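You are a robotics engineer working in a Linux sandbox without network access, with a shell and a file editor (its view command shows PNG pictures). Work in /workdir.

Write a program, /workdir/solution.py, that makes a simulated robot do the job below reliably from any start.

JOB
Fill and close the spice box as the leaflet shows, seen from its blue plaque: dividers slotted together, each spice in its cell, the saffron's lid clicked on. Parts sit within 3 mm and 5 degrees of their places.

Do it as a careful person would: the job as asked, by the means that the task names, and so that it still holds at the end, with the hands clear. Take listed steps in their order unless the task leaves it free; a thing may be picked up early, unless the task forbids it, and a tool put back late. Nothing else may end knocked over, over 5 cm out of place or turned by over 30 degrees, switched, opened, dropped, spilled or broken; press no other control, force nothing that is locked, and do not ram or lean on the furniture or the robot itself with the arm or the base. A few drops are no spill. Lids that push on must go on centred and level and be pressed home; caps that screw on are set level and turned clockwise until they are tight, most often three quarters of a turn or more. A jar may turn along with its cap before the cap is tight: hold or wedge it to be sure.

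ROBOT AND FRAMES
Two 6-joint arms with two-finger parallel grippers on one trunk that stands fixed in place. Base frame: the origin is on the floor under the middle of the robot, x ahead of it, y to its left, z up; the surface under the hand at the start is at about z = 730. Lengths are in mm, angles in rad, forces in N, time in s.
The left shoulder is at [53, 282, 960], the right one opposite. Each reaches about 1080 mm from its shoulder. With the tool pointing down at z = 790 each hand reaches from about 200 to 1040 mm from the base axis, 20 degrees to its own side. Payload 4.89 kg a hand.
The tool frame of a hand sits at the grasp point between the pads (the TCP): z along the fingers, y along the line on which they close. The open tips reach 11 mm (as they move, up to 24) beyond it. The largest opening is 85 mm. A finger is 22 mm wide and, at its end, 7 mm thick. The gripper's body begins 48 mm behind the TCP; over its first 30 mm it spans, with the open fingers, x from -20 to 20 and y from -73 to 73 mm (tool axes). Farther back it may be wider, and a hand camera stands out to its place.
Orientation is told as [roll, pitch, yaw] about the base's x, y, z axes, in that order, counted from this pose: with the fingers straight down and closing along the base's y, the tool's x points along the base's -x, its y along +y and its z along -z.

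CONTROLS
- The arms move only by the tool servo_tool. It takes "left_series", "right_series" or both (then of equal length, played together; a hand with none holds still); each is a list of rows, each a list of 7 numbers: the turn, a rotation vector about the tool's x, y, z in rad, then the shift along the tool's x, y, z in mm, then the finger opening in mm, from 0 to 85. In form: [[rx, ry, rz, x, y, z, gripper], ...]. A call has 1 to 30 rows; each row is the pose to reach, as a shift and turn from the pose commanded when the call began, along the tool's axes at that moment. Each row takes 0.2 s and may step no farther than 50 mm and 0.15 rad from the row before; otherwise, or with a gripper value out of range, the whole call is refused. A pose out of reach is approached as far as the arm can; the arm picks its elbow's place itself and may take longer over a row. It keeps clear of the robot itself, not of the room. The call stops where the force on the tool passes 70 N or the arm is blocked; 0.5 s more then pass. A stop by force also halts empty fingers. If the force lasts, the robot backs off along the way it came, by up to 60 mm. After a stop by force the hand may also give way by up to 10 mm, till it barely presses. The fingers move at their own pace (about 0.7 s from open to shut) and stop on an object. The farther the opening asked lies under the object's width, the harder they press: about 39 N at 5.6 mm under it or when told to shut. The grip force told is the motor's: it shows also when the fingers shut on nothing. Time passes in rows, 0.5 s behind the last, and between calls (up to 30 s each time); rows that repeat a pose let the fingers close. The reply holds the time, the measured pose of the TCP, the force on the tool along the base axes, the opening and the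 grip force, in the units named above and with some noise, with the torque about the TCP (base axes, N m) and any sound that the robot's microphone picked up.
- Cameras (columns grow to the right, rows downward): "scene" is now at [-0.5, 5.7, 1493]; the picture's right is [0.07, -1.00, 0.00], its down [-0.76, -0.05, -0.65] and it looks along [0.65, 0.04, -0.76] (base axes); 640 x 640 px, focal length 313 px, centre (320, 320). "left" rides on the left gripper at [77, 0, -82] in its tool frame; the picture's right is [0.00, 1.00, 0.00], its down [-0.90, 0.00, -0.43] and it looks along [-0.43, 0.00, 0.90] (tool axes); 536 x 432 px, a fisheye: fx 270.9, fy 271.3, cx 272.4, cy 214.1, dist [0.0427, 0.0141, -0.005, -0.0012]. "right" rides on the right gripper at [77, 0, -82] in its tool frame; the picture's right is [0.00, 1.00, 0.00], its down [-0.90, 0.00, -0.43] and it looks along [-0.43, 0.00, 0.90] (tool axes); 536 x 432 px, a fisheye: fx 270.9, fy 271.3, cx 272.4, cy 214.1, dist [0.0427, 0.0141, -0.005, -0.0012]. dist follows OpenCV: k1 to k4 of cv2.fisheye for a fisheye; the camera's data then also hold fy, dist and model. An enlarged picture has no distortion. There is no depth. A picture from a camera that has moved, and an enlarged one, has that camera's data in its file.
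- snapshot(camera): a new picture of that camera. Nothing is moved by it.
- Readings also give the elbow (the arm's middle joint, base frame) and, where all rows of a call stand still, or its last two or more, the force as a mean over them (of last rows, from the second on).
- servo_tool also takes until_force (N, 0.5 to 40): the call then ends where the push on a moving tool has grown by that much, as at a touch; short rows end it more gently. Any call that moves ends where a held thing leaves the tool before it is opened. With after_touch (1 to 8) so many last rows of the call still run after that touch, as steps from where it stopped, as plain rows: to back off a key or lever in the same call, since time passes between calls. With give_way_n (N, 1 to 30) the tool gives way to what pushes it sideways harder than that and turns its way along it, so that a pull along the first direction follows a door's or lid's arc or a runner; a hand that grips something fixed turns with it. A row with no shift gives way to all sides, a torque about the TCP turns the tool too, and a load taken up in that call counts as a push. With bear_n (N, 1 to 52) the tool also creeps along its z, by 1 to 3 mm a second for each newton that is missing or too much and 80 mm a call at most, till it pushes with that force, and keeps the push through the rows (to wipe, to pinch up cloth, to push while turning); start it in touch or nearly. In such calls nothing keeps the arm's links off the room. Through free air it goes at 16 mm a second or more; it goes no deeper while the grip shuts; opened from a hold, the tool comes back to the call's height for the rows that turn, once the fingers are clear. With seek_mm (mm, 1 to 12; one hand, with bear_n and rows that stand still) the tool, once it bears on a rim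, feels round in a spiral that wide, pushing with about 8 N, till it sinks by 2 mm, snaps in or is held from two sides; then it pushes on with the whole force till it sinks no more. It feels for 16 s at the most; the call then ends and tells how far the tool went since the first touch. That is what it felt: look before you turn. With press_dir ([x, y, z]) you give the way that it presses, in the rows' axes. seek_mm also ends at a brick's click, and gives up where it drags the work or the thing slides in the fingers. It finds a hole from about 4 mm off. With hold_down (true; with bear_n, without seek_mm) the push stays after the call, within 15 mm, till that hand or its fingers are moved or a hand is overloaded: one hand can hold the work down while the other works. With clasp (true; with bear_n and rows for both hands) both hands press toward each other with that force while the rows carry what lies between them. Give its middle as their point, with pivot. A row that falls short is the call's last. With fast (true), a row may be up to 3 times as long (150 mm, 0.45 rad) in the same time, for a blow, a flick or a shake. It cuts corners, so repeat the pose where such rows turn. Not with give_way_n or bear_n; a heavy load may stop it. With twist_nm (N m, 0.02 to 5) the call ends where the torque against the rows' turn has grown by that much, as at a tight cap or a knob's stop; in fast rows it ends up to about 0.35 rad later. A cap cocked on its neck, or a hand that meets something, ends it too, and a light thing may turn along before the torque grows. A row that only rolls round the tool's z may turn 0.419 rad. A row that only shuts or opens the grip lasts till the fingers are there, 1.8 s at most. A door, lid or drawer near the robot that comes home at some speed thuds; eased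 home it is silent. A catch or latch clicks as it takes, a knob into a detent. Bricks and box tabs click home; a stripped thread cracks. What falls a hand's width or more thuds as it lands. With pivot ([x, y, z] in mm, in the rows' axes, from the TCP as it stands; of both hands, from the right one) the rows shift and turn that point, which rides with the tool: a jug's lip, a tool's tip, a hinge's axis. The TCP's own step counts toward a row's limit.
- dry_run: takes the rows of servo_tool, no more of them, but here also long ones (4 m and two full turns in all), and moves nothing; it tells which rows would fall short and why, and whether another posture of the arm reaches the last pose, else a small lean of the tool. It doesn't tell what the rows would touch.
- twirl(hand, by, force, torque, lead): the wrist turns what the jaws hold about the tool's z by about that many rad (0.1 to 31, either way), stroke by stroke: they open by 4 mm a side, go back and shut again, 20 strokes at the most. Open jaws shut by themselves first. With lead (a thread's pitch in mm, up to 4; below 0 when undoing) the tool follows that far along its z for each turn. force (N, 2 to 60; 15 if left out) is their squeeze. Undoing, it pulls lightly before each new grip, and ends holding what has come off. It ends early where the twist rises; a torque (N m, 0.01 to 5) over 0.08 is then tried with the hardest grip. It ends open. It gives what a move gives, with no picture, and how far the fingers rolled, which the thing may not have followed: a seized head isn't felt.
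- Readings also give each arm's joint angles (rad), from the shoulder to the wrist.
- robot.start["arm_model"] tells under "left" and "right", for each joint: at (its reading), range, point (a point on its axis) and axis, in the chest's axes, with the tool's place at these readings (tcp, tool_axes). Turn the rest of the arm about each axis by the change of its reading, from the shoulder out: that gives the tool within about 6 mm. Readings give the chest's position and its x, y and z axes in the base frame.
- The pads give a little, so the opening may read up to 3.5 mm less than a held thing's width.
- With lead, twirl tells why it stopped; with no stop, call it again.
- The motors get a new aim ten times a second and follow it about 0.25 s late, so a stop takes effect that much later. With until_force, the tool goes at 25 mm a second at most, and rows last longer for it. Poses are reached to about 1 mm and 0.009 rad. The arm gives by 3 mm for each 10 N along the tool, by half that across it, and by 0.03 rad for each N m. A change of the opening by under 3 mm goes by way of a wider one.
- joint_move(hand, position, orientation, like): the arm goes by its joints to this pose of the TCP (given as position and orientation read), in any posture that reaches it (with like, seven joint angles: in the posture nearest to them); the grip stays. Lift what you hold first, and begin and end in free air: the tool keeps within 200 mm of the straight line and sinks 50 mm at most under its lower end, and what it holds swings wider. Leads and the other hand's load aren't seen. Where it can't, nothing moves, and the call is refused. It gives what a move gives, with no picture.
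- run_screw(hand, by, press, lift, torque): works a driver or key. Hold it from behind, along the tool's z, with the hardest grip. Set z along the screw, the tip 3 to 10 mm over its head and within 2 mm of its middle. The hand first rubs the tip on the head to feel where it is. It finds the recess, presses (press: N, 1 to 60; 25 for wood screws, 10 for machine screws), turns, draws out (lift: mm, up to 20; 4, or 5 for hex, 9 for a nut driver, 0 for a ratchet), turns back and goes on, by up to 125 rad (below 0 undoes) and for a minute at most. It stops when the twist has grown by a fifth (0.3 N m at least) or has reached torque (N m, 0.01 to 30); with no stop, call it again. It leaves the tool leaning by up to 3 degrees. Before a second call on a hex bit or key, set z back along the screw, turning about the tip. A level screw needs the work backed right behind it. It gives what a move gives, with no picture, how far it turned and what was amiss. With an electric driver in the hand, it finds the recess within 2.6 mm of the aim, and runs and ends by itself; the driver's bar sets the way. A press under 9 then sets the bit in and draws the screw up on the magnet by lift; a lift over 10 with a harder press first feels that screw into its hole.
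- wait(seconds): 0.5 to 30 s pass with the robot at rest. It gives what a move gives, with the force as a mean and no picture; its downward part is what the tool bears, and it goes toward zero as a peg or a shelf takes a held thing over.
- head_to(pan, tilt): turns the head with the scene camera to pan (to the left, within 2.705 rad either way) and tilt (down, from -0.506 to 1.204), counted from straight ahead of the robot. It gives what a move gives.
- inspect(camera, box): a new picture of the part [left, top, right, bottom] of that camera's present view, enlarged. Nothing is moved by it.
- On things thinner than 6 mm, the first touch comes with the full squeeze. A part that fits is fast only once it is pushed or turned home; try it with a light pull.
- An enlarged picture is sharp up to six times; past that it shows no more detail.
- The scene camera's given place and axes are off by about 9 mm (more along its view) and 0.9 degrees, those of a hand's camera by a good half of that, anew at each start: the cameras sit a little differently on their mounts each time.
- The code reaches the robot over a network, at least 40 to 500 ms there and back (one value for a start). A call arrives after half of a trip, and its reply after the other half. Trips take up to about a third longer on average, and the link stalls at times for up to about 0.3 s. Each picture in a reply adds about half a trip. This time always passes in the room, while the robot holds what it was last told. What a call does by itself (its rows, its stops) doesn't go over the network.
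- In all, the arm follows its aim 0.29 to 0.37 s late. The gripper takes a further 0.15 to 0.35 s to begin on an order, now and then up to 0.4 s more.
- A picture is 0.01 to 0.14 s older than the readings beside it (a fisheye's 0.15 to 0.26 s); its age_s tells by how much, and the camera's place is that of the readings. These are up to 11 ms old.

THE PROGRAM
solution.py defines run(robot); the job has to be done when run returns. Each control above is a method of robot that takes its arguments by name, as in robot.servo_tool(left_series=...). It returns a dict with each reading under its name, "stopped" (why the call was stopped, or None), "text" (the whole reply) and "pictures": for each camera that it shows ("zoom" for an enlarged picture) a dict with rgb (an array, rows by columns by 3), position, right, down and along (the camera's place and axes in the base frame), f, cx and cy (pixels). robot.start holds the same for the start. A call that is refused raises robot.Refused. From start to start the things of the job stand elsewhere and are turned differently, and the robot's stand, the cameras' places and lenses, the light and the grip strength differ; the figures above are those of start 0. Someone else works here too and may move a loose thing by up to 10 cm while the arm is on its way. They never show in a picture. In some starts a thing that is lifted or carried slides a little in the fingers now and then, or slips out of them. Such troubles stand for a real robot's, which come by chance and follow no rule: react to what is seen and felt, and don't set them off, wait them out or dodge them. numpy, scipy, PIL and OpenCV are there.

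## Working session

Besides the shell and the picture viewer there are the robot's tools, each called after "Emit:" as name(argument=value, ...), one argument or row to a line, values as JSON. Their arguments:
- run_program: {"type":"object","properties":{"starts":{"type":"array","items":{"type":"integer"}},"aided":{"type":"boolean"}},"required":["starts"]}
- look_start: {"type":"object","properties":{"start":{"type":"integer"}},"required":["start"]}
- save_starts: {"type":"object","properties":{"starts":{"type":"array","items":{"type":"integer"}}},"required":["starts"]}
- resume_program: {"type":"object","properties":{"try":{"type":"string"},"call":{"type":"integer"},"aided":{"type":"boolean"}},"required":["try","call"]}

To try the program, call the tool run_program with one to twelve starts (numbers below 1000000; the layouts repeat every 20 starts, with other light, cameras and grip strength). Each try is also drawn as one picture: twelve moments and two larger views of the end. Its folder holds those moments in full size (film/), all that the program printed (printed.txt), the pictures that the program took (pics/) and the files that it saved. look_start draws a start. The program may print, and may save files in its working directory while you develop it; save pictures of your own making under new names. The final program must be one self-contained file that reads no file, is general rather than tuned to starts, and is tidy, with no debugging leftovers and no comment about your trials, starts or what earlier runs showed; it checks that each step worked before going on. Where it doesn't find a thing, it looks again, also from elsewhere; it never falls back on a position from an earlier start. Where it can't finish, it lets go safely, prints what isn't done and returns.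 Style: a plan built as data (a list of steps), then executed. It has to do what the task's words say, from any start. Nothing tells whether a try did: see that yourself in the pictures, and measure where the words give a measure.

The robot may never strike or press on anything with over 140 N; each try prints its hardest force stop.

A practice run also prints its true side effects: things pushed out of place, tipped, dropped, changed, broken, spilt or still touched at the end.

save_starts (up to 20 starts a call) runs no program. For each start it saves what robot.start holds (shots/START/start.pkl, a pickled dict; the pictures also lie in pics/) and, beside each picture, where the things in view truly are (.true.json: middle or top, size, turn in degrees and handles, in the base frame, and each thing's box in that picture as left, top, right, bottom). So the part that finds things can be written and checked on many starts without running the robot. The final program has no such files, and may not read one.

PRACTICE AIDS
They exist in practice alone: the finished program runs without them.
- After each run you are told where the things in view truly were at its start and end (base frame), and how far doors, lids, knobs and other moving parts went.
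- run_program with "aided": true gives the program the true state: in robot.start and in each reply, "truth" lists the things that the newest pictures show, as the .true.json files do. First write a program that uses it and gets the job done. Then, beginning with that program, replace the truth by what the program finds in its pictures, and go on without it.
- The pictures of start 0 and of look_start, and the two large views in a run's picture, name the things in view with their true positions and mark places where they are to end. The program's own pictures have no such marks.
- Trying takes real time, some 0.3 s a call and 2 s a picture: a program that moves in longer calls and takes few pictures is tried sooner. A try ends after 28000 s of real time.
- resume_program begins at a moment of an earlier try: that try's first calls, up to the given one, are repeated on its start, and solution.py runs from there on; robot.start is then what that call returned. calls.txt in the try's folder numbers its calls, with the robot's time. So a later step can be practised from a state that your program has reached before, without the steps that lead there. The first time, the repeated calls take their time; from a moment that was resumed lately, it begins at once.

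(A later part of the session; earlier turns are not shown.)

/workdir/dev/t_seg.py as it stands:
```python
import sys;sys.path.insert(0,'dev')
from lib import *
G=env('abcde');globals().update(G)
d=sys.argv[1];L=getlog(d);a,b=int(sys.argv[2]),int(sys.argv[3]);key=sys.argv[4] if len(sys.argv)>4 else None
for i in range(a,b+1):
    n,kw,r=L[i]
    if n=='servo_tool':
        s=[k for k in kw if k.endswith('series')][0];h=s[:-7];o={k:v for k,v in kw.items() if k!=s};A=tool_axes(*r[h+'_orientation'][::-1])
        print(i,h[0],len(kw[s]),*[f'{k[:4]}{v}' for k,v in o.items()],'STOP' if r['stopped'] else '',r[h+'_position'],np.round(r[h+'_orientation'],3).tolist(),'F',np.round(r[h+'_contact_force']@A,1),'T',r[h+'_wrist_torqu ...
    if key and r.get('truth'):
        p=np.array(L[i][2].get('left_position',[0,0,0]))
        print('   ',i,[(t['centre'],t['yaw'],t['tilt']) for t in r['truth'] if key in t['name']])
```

Emit:
run_program(
  starts=[23],
  aided=true,
)

```text
start 23: the program ran to its end; ended at 12 s after 9 calls; force stops 0; side effects: none; picture: runs/020_start23/film.png
truly, at the start (base frame, mm): spice box middle [574.0, -26.0, 748.0], turned -92.0 degrees; dark divider middle [442.0, 245.0, 750.0], turned -111.0 degrees; dark divider middle [470.0, 234.0, 750.0], turned -111.0 degrees; pale divider middle [498.0, 223.0, 750.0], turned -111.0 degrees; pale divider middle [526.0, 212.0, 750.0], turned -111.0 degrees; turmeric cup middle [407.0, -352.0, 753.0], turned 80.0 degrees; chilli cup middle [409.0, -140.0, 753.0], turned -13.0 degrees; cumin cup middle [689.0, -278.0, 753.0], turned 0.0 degrees; cardamom cup middle [405.0, -43.0, 753.0], turned 132.0 degrees; saffron cup middle [507.0, -397.0, 753.0], turned -72.0 degrees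; salt cup middle [590.0, -216.0, 753.0], turned 71.0 degrees; nigella cup middle [511.0, -309.0, 753.0], turned -97.0 degrees; rose petal cup middle [706.0, -170.0, 753.0], turned -177.0 degrees; sumac cup middle [322.0, -149.0, 753.0], turned 160.0 degrees; spice box lid middle [728.0, 217.0, 761.0], turned -169.0 degrees; saffron cup lid middle [725.0, 30.0, 736.0], turned 80.0 degrees
truly, at the end (base frame, mm): spice box middle [574.0, -26.0, 748.0], turned -92.0 degrees; dark divider middle [442.0, 245.0, 750.0], turned -111.0 degrees; dark divider middle [470.0, 234.0, 750.0], turned -111.0 degrees; pale divider middle [498.0, 223.0, 750.0], turned -111.0 degrees; pale divider middle [526.0, 212.0, 750.0], turned -111.0 degrees; turmeric cup middle [407.0, -352.0, 753.0], turned 80.0 degrees; chilli cup middle [409.0, -140.0, 753.0], turned -13.0 degrees; cumin cup middle [689.0, -278.0, 753.0], turned 0.0 degrees; cardamom cup middle [405.0, -43.0, 753.0], turned 132.0 degrees; saffron cup middle [507.0, -397.0, 753.0], turned -72.0 degrees; salt cup middle [590.0, -216.0, 753.0], turned 71.0 degrees; nigella cup middle [511.0, -309.0, 753.0], turned -97.0 degrees; rose petal cup middle [706.0, -170.0, 753.0], turned -177.0 degrees; sumac cup middle [322.0, -149.0, 753.0], turned 160.0 degrees; spice box lid middle [728.0, 217.0, 761.0], turned -169.0 degrees; saffron cup lid middle [725.0, 30.0, 736.0], turned 80.0 degrees
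 short': 'row 1 (row 1: joint 6 at its end (1 is at the shoulder); short by 6.0 mm and 0.209 rad; another posture of the arm reaches the last pose)', 'truth': [{'name': 'spice box', 'centre': [574.0, -26.0, 748.0], 'size': [199.0, 200.0, 37.0], 'yaw': -92.0, 'tilt': 0, 'foot_top_z': [730.0, 767.0]}, {'name': 'dark divider', 'centre': [442.0, 245.0, 750.0], 'size': [179.0, 5.0, 30.0], 'yaw': -111.0, 'tilt': 0, 'foot_top_z': [735.0, 765.0]}, {'name': 'dark divider', 'centre': [470.0, 234.0, 750.0], 'size': [179.0, 5.0, 30.0], 'yaw': -111.0, 'tilt': 0, 'foot_top_z': [735.0, 765.0]}, {'name': 'pale divider', 'centre': [498.0, 223.0, 750.0], 'size': [179.0, 5.0, 30.0], 'yaw': -111.0, 'tilt': 0, 'foot_top_z': [735.0, 765.0]}, {'name': 'pale divider', 'centre': [526.0, 212.0, 750.0], 'size': [179.0, 5.0, 30.0], 'yaw': -111.0, 'tilt': 0, 'foot_top_z': [735.0, 765.0]}, {'name': 'turmeric cup', 'centre': [407.0, -352.0, 753.0], 'size': [49.0, 49.0, 46.0], 'yaw': 80.0, 'tilt': 0, 'foot_top_z': [730.0, 776.0]}, {'name': 'chilli cup', 'centre': [409.0, -140.0, 753.0], 'size': [49.0, 49.0, 46.0], 'yaw': -13.0, 'tilt': 0, 'foot_top_z': [730.0, 776.0]}, {'name': 'cumin cup', 'centre': [689.0, -278.0, 753.0], 'size': [49.0, 49.0, 46.0], 'yaw': 0.0, 'tilt': 0, 'foot_top_z': [730.0, 776.0]}, {'name': 'cardamom cup', 'centre': [405.0, -43.0, 753.0], 'size': [49.0, 49.0, 46.0], 'yaw': 132.0, 'tilt': 0, 'foot_top_z': [730.0, 776.0]}, {'name': 'saffron cup', 'centre': [507.0, -397.0, 753.0], 'size': [49.0, 49.0, 46.0], 'yaw': -72.0, 'tilt': 0, 'foot_top_z': [730.0, 776.0]}, {'name': 'salt cup', 'centre': [590.0, -216.0, 753.0], 'size': [49.0, 49.0, 46.0], 'yaw': 71.0, 'tilt': 0, 'foot_top_z': [730.0, 776.0]}, {'name': 'nigella cup', 'centre': [511.0, -309.0, 753.0], 'size': [49.0, 49.0, 46.0],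 'yaw': -97.0, 'tilt': 0, 'foot_top_z': [730.0, 776.0]}, {'name': 'rose petal cup', 'centre': [706.0, -170.0, 753.0], 'size': [49.0, 49.0, 46.0], 'yaw': -177.0, 'tilt': 0, 'foot_top_z': [730.0, 776.0]}, {'name': 'sumac cup', 'centre': [322.0, -149.0, 753.0], 'size': [49.0, 49.0, 46.0], 'yaw': 160.0, 'tilt': 0, 'foot_top_z': [730.0, 776.0]}, {'name': 'spice box lid', 'centre': [728.0, 217.0, 761.0], 'size': [199.0, 199.0, 62.0], 'yaw': -169.0, 'tilt': 0, 'foot_top_z': [730.0, 792.0], 'handles': [[728.0, 217.0, 786.0]]}, {'name': 'saffron cup lid', 'centre': [725.0, 30.0, 736.0], 'size': [54.0, 54.0, 12.0], 'yaw': 80.0, 'tilt': 0, 'foot_top_z': [730.0, 742.0]}]}
The box is filled and closed.
```

```bash
cd /workdir && python3 dev/t_seg.py runs/019_start31 219 227 dark | cut -c1-190 | tail -9;  python3 dev/t_seg.py runs/019_start48 77 84 divider | cut -c1-190 | tail -8; python3 dev/t_seg.py runs/019_start28 226 241 dark | cut -c1-190; python3 dev/t_seg.py runs/019_start28 266 272 | cut -c1-190
```

```text
    223 [([638.0, 77.0, 752.0], -102.0, 0), ([572.0, 244.0, 765.0], -98.0, 43)]
224 l 3  [590.1, 245.3, 813.0] [0.347, 0.257, 1.433] F [-0.7 -0.4  0.3] T [-0.02 -0.01  0.  ] 23.8  0
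    224 [([638.0, 77.0, 752.0], -102.0, 0), ([572.0, 244.0, 765.0], -98.0, 43)]
225 l 19 unti2  [577.9, 239.1, 780.1] [0.347, 0.257, 1.433] F [ 0.5 -0.6 -0.7] T [-0.06  0.    0.02] 23.8  0
    225 [([638.0, 77.0, 752.0], -102.0, 0), ([572.0, 244.0, 765.0], -98.0, 43)]
226 l 5  [578.1, 239.2, 780.0] [0.345, 0.257, 1.433] F [ 0.4  0.2 -0.4] T [ 0.04  0.01 -0.02] 9.5  31
    226 [([638.0, 77.0, 752.0], -102.0, 0), ([572.0, 245.0, 768.0], -98.0, 24)]
227 l 5  [578.1, 239.2, 780.0] [0.345, 0.257, 1.433] F [ 0.7 -0.2  0.7] T [-0.01  0.01 -0.01] 20.9  0
    227 [([638.0, 77.0, 752.0], -102.0, 0), ([571.0, 245.0, 766.0], -95.0, 28)]
81 l 3  [535.4, 350.1, 817.1] [-0.002, 0.014, 0.92] F [-0.3  0.2  0.4] T [-0.04  0.   -0.02] 23.0  0
    81 [([529.0, 352.0, 756.0], -128.0, 45), ([517.0, 369.0, 750.0], -127.0, 7), ([543.0, 349.0, 750.0], -127.0, 9), ([566.0, 332.0, 750.0], -127.0, 0)]
82 l 18 unti2  [535.2, 348.6, 780.9] [-0.002, 0.014, 0.92] F [-0.9  0.8 -0.9] T [ 0.   -0.03  0.02] 23.0  0
    82 [([529.0, 352.0, 756.0], -128.0, 45), ([517.0, 369.0, 750.0], -127.0, 7), ([543.0, 349.0, 750.0], -127.0, 9), ([566.0, 332.0, 750.0], -127.0, 0)]
83 l 5  [534.9, 348.8, 781.6] [0.0, 0.014, 0.92] F [-0.   0.8 -2.1] T [-0.04 -0.01  0.02] 11.3  41
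    83 [([531.0, 351.0, 752.0], -127.0, 8), ([519.0, 367.0, 750.0], -127.0, 0), ([542.0, 350.0, 750.0], -127.0, 9), ([567.0, 331.0, 750.0], -127.0, 0)]
84 l 5  [535.4, 348.8, 780.6] [0.0, 0.014, 0.92] F [ 0.2  0.5 -0.4] T [ 0.   -0.01 -0.01] 21.8  0
    84 [([529.0, 353.0, 750.0], -127.0, 0), ([519.0, 368.0, 750.0], -127.0, 7), ([542.0, 350.0, 750.0], -127.0, 9), ([567.0, 331.0, 750.0], -127.0, 0)]
226 l 5  [681.7, 161.0, 919.4] [0.024, -0.234, 1.356] F [0.1 0.3 0.1] T [ 0.01 -0.01 -0.01] 30.0  36
    226 [([750.0, 121.0, 752.0], 90.0, 0), ([682.0, 164.0, 907.0], -103.0, 91)]
227 l 16  [499.9, 2.0, 920.0] [-0.79, -0.007, 0.353] F [-0.   0.5 -0.8] T [ 0.02  0.03 -0.  ] 30.0  36
    227 [([750.0, 121.0, 752.0], 90.0, 0), ([503.0, -6.0, 911.0], -160.0, 44)]
228 l 3  [499.8, -0.9, 919.4] [-0.791, -0.007, 0.344] F [-0.8 -0.4  0.8] T [0.02 0.01 0.  ] 30.0  36
    228 [([750.0, 121.0, 752.0], 90.0, 0), ([502.0, -9.0, 911.0], -160.0, 44)]
229 r 16  [595.2, -72.5, 1002.1] [0.785, 0.0, 0.351] F [-0.2  0.1  0.2] T [-0.03  0.    0.02] 26.2  0
    229 [([750.0, 121.0, 752.0], 90.0, 0), ([502.0, -9.0, 911.0], -160.0, 44)]
230 r 15 unti4  [577.5, -22.4, 948.8] [0.783, 0.002, 0.351] F [-0.6 -0.  -0.4] T [-0.01 -0.03 -0.01] 26.2  0
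    230 [([750.0, 121.0, 752.0], 90.0, 0), ([502.0, -9.0, 911.0], -160.0, 44)]
231 r 2  [577.5, -22.7, 949.1] [0.783, 0.002, 0.351] F [-0.1  0.3 -0.5] T [ 0.03 -0.02  0.01] 26.2  0
    231 [([750.0, 121.0, 752.0], 90.0, 0), ([502.0, -9.0, 911.0], -160.0, 44)]
232 r 3  [576.7, -23.9, 949.3] [0.783, 0.0, 0.351] F [ 0.8  0.2 -0.5] T [0.01 0.01 0.03] 26.2  0
    232 [([750.0, 121.0, 752.0], 90.0, 0), ([502.0, -9.0, 911.0], -160.0, 44)]
233 r 18 unti2  [568.2, 1.4, 923.4] [0.785, 0.002, 0.351] F [-0.9  0.   0.7] T [0.02 0.02 0.03] 26.2  0
    233 [([750.0, 121.0, 752.0], 90.0, 0), ([502.0, -9.0, 911.0], -160.0, 44)]
234 r 5  [567.8, 2.0, 923.1] [0.782, -0.003, 0.351] F [ 0.4 -0.9 -0.3] T [ 0.05 -0.07 -0.13] 5.2  34
    234 [([750.0, 121.0, 752.0], 90.0, 0), ([502.0, -9.0, 910.0], -160.0, 44)]
235 l 5  [499.7, -0.8, 919.2] [-0.792, 0.0, 0.342] F [-0.7 -0.8  0.3] T [ 0.01 -0.    0.  ] 41.7  0
    235 [([750.0, 121.0, 752.0], 90.0, 0), ([502.0, -9.0, 911.0], -160.0, 45)]
236 l 8  [484.1, 45.7, 967.5] [-0.792, 0.0, 0.342] F [-0.8 -0.2  0.2] T [-0.    0.03 -0.02] 41.7  0
    236 [([750.0, 121.0, 752.0], 90.0, 0), ([502.0, -9.0, 911.0], -160.0, 45)]
237 l 1  [483.4, 46.5, 979.4] [-0.792, -0.002, 0.342] F [-0.2  0.9 -0.9] T [-0.03  0.01  0.04] 41.7  0
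    237 [([750.0, 121.0, 752.0], 90.0, 0), ([502.0, -9.0, 911.0], -160.0, 45)]
238 l 16  [470.6, 471.0, 1060.6] [-0.002, -0.007, 0.003] F [-0.1 -0.3 -0.4] T [-0.04 -0.01 -0.01] 85.1  0
    238 [([750.0, 121.0, 752.0], 90.0, 0), ([502.0, -9.0, 911.0], -160.0, 45)]
239 r 12  [567.1, 2.2, 923.8] [0.0, -0.004, 0.352] F [-0.2 -0.4  0.7] T [ 0.02  0.01 -0.02] 4.8  33
    239 [([750.0, 121.0, 752.0], 90.0, 0), ([505.0, -21.0, 906.0], -160.0, 1)]
240 r 11 STOP [568.6, 31.1, 923.7] [-0.003, -0.005, -0.7] F [ 0.1 -0.2  0.2] T [ 0.01 -0.05  0.  ] 0.0 thud 28
    240 [([750.0, 121.0, 752.0], 90.0, 0), ([504.0, 21.0, 732.0], 163.0, 90)]
241 r 5  [568.7, 31.0, 923.7] [-0.003, -0.005, -0.696] F [ 0.2 -0.1 -0.3] T [ 0.01  0.   -0.02] 10.8  0
    241 [([750.0, 121.0, 752.0], 90.0, 0), ([504.0, 21.0, 732.0], 163.0, 90)]
267 l 9  [506.6, 27.8, 863.8] [-0.054, 0.003, -0.296] F [ 0.2 -0.   0.9] T [-0.    0.03  0.01] 39.8  0
268 l 15 unti4  [505.8, 22.9, 789.1] [-0.054, 0.003, -0.296] F [ 0.3 -0.1  1.2] T [-0.04 -0.02 -0.04] 39.8  0
269 l 2  [505.8, 22.9, 789.2] [-0.054, 0.003, -0.296] F [-0.4 -0.6  0.6] T [ 0.02 -0.02  0.  ] 39.8  0
270 l 3  [505.3, 24.6, 787.6] [-0.063, -0.002, -0.306] F [ 0.4 -1.3  0.4] T [ 0.02  0.01 -0.02] 39.8  0
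271 l 3  [505.5, 23.5, 787.7] [-0.063, 0.0, -0.297] F [ 0.6 -0.5 -0.3] T [-0.01 -0.01  0.01] 39.8  0
272 l 18 unti2 STOP [504.8, 22.3, 757.2] [-0.061, 0.0, -0.297] F [ 1.2  0.1 -0.9] T [0.04 0.   0.04] 39.8  0
```

```bash
cd /workdir && wc -l src/*.py && cat src/a_head.py src/d_hand.py
```

```text
   78 src/a_head.py
  196 src/b_view.py
  276 src/c_find.py
  305 src/c_loose.py
  214 src/d_hand.py
  759 src/e_job.py
 1828 total
"""Fill and close the masala box with two arms, guided by the hand cameras and by touch.

Lengths are in mm, angles in rad, forces in N.  The left hand fits the dividers and the
box lid, the right hand the cups and the saffron's lid.  PLAN, at the end, lists the steps.
"""
from collections import namedtuple
from itertools import combinations, product

import cv2
import numpy as np
from scipy.ndimage import gaussian_filter1d, map_coordinates, maximum_filter, uniform_filter1d
from scipy.optimize import least_squares
from scipy.spatial.transform import Rotation

# ---------------------------------------------------------------- the parts

TABLE = 730.0
BOX_HALF, BOX_WALL = 99.3, TABLE + 30.7
LIP_HALF, BOX_TOP = 93.7, TABLE + 37.0
BOX_INSIDE, BOX_FLOOR = 86.5, TABLE + 7.0
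PLAQUE_HALF = 26.0
GROOVE, CELL = 29.4, 59.1
DIVIDER_HALF, DIVIDER_THICK, DIVIDER_HIGH = 89.6, 5.0, 30.0
RACK_TOP, RACK_PITCH = TABLE + 35.0, 30.0
CUP_WIDE, CUP_RIM, CUP_HIGH = 48.6, 23.7, 46.0
CAP_RADIUS, CAP_HIGH, CAP_OVER = 27.0, 12.0, 3.0
LID_HALF, LID_HIGH, KNOB_HIGH, KNOB_WIDE = 99.3, 38.8, 62.0, 26.5

# ---------------------------------------------------------------- geometry

UP = np.array([0.0, 0.0, 1.0])
TOOL_DOWN = np.diag([-1.0, 1.0, -1.0])
CAMERA_AT = np.array([77.0, 0.0, -82.0])
CAMERA_AXES = Rotation.from_matrix(
    np.array([[0, 1, 0], [-0.9022, 0, -0.4314], [-0.4314, 0, 0.9022]]).T).as_matrix()


def turn(vector):
    return Rotation.from_rotvec(vector).as_matrix()


def turn_vector(matrix):
    return Rotation.from_matrix(matrix).as_rotvec()


def tool_axes(yaw, pitch=0.0, roll=0.0):
    return Rotation.from_euler("xyz", [roll, pitch, yaw]).as_matrix() @ TOOL_DOWN


def heading(angle):
    return np.array([np.cos(angle), np.sin(angle), 0.0])


def wrap(angle, period=2 * np.pi):
    return (angle + period / 2) % period - period / 2


def at_height(place, z):
    return np.array([place[0], place[1], z])


def apart(a, b):
    return float(np.hypot(a[0] - b[0], a[1] - b[1]))


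def unit(vectors):
    return vectors / np.maximum(np.linalg.norm(vectors, axis=-1, keepdims=True), 1e-9)


def ramp(value, zero, one):
    return np.clip((value - zero) / (one - zero), 0.0, 1.0)


def fingertip(opening):
    """How far the fingertips reach beyond the TCP."""
    return float(np.interp(opening, [0, 25, 50, 62, 72, 85], [24.2, 23.8, 21.0, 18.6, 15.8, 11.0]))


# ---------------------------------------------------------------- the hands

ARM_LENGTH, WRIST_LINK, WRIST_ASIDE, TOOL_LENGTH = 817.0, 100.0, 134.0, 242.0


class Trouble(Exception):
    """A step did not come out as it should."""


def pose(place, yaw, pitch=0.0, roll=0.0):
    return np.array([*place[:3], yaw, pitch, roll], float)


def pose_of(place, axes):
    return pose(place, *Rotation.from_matrix(axes @ TOOL_DOWN).as_euler("xyz")[::-1])


def drawn_back(start, distance):
    """A pose that lies so far back along the fingers."""
    return shifted(start, *-distance * tool_axes(*start[3:])[:, 2])


def shifted(start, x=0.0, y=0.0, z=0.0):
    return start + [x, y, z, 0, 0, 0]


class Hand:
    """One arm.  A pose is (x, y, z, yaw, pitch, roll), in the frame that its camera measures in."""

    def __init__(self, robot, side):
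        self.robot, self.side = robot, side
        self.lens = robot.start["pictures"][side]
        self.shoulder = np.add(robot.start["chest position"], robot.start["arm_model"][side]["point"][0])
        self.mount, self.offset = np.zeros(7), np.zeros(3)
        self.held_width, self.sounds = 0.0, []
        self.note(robot.start)
        self.ordered, self.grip = self.reading.copy(), min(self.opening, 85.0)

    def note(self, reply):
        self.reply = reply
        self.reading = np.array([*reply[f"{self.side}_position"], *reply[f"{self.side}_orientation"][::-1]])
        self.opening = reply[f"{self.side}_width"]
        self.torque = reply[f"{self.side}_wrist_torque"] @ tool_axes(*self.reading[3:])
        self.sounds.append(str(reply.get("heard")))

    @property
    def at(self):
        return shifted(self.reading, *self.offset)

    @property
    def aim(self):
        return shifted(self.ordered, *self.offset)

    def bearing(self, place):
        """The heading from the shoulder to a place."""
        return float(np.arctan2(place[1] - self.shoulder[1], place[0] - self.shoulder[0]))

    def slack(self, goal):
        """How much farther the arm could stretch at a pose."""
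        fingers = tool_axes(*goal[3:])[:, 2]
        wrist = goal[:3] - TOOL_LENGTH * fingers
        skew = np.arcsin(min(WRIST_ASIDE / apart(wrist, self.shoulder), 1.0))
        plane = self.bearing(wrist) + np.sign(self.shoulder[1]) * skew
        joint = wrist - WRIST_LINK * unit(np.cross(fingers, heading(plane + np.pi / 2))) - self.shoulder
        return ARM_LENGTH - float(np.hypot(joint @ heading(plane), joint[2]))

    def lookout(self, place, height, yaw, pitch):
        """The pose that puts the camera at a height over a place, or as near to that as it reaches."""
        for back in range(0, 600, 15):
            lean = min(pitch, 0.3 - np.arctan2(back, height - TABLE))
            eye = at_height(place, height) - back * heading(self.bearing(place))
            goal = pose(eye - tool_axes(yaw, lean) @ CAMERA_AT, yaw, lean)
            if self.slack(goal) > 15:
                break
        return goal

    def play(self, poses, grip=None, **options):
        """Run through poses, one to a row; gives why the call was stopped, or None."""
        self.grip = self.grip if grip is None else grip
        path = np.array([self.ordered] + [shifted(step, *-self.offset) for step in poses])
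        axes = tool_axes(*path[0, 3:])
        rows = [[*turn_vector(axes.T @ tool_axes(*step[3:])), *(step[:3] - path[0, :3]) @ axes, self.grip]
                for step in path[1:]]
        self.note(self.robot.servo_tool(**{f"{self.side}_series": np.array(rows).tolist()}, **options))
        stopped = self.reply["stopped"]
        self.ordered = path[-1]
        if stopped:
            fine = np.linspace(path[:-1], path[1:], 21).reshape(-1, 6)
            self.ordered = fine[np.linalg.norm((fine - self.reading) * [1, 1, 1, 100, 100, 100], axis=1).argmin()]
        elif "bear_n" in options:
            self.ordered = self.ordered.copy()
            self.ordered[2] = self.reading[2]
        slipped = "left the tool" in (stopped or "") or self.opening < self.held_width / 2
        if slipped or np.linalg.norm((self.ordered - self.reading) * [1, 1, 1, 100, 100, 100]) > 6:
            self.ordered = self.reading.copy()
        dbg('   play', self.side, len(poses), options, stopped and (stopped[:17] + ' touch' if 'as much as' in stopped else stopped), self.at, round(self.reply[self.side + '_contact_force'][2], 1), round(self.torque[1], 2), self.opening, sound(self.reply))
        if slipped:
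            self.held_width = 0.0
            raise Trouble("the part slipped out of the fingers")
        return stopped

    def line(self, goal, step, grip=None, rest=3, **options):
        """Go straight to a pose in rows of at most step mm, then rest; gives why it stopped, or None."""
        start = self.aim
        count = max(np.linalg.norm(goal[:3] - start[:3]) / step, np.linalg.norm(goal[3:] - start[3:]) / 0.13)
        shares = np.linspace(0, 1, int(count) + 2)[1:]
        if step > 10 and len(shares) > 1:
            shares = np.concatenate([[shares[0] / 3], shares[:-1], [1 - shares[0] / 3, 1.0]])
        poses = [start + share * (goal - start) for share in shares] + [goal] * rest
        size = 30 if np.abs(goal[3:] - start[3:]).sum() < 2.8 else 20
        for first in range(0, len(poses), size):
            stopped = self.play(poses[first:first + size], grip, **options)
            if stopped:
                return stopped
        return None

    def move(self, goal, step=40.0, grip=None, rest=3):
        """Go through free air to a pose."""
        for _ in range(2):
            stopped = self.line(goal, step, grip, rest)
            if not stopped and np.linalg.norm(self.at[:3] - goal[:3]) < 8:
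                return
            if stopped or np.linalg.norm(self.reply[f"{self.side}_contact_force"]) > 12:
                break
        raise Trouble(f"the {self.side} hand did not get to its place ({stopped})")

    def settle(self, goal):
        """Take out the small error that a move leaves."""
        for _ in range(2):
            error = goal - self.at
            if np.abs(error * [1, 1, 0.3, 110, 60, 60]).max() < 0.65:
                break
            self.play([self.aim + 0.8 * error] * 3)

    def touch(self, goal, force, step):
        """Go towards a pose until something pushes back; tells whether it did."""
        stopped = self.line(goal, step, rest=0, until_force=force)
        if stopped and "as much as was asked" not in stopped:
            raise Trouble(f"the {self.side} hand was stopped ({stopped})")
        return bool(stopped)

    def rise(self, z, step=25.0):
        if self.aim[2] < z - 2:
            self.move(pose(at_height(self.aim, z), *self.aim[3:]), step, rest=0)

    def travel(self, goal, clear, step=40.0, grip=None):
        """Go to a pose, crossing over at no less than the clear height."""
        self.rise(clear)
        if goal[2] < clear - 2:
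            self.move(pose(at_height(goal, clear), *goal[3:]), step, grip, rest=0)
        self.move(goal, step, grip)

    def approach(self, goal, grip=None):
        """Go straight to a pose, feeling the way over the last stretch; tells whether it got there."""
        way = goal - self.aim
        share = 1.0 - 130.0 / max(np.linalg.norm(way[:3]), 1.0)
        if share > 0.1 or np.abs(way[3:]).max() > 0.2 or grip not in (None, self.grip):
            self.move(pose(self.aim[:3] + max(share, 0.0) * way[:3], *goal[3:]), grip=grip, rest=0)
        if self.touch(goal, 4, 5):
            return False
        self.play([goal] * 2)
        return True

    def set_grip(self, opening):
        self.held_width = 0.0
        self.play([self.aim] * 5, opening)

    def grasp(self, width):
        """Shut the fingers on a part of this width."""
        self.set_grip(0.0)
        if abs(self.opening - width) > min(3.5, width / 2):
            raise Trouble(f"the fingers shut to {self.opening:.0f} mm, not {width:.0f} mm")
        self.held_width = self.opening

    def release(self):
        self.set_grip(min(self.opening + 11.0, 85.0))

    def feel(self, top, force):
        """Press on a spot from above with the shut fingertips; gives its height."""
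        over = pose(top + (fingertip(0.0) + 16) * UP, self.aim[3])
        self.travel(over, over[2], 20)
        self.set_grip(0.0)
        met = self.touch(shifted(over, z=-23), 3, 1)
        if met and self.at[2] < over[2] - 11:
            self.touch(shifted(self.aim, z=-4 - 0.3 * force), force - 3, 1)
        height = self.at[2] - fingertip(0.0)
        self.rise(over[2])
        return height

    def look(self, around=None):
        """A picture: the whole view, or the part that holds the given points, enlarged."""
        if around is None:
            picture = self.robot.snapshot(camera=self.side)["pictures"][self.side]
        else:
            axes = tool_axes(*self.reading[3:])
            right, down, along = (axes @ CAMERA_AXES).T
            blind = View({**self.lens, "position": self.reading[:3] + axes @ CAMERA_AT,
                          "right": right, "down": down, "along": along}, self.opening, self.mount)
            pixels = blind.project(np.reshape(around, (-1, 3)))
            size = np.array(self.lens["rgb"].shape[1::-1])
            low = np.clip(pixels.min(0) - 8, 0, size - 60)
            high = np.clip(pixels.max(0) + 8, low + 50, size - 1)
            picture = self.robot.inspect(camera=self.side, box=[int(v) for v in (*low, *high)])["pictures"]["zoom"]
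        view = View(picture, self.opening, self.mount)
        gap = view.tool_at - self.reading[:3] - self.offset
        if np.linalg.norm(gap) < 3:
            self.offset = self.offset + 0.25 * gap
        return view


def cube(middle, half):
    return np.asarray(middle[:3]) + np.array(np.meshgrid(*[[-1, 1]] * 3)).T.reshape(-1, 3) * half
```

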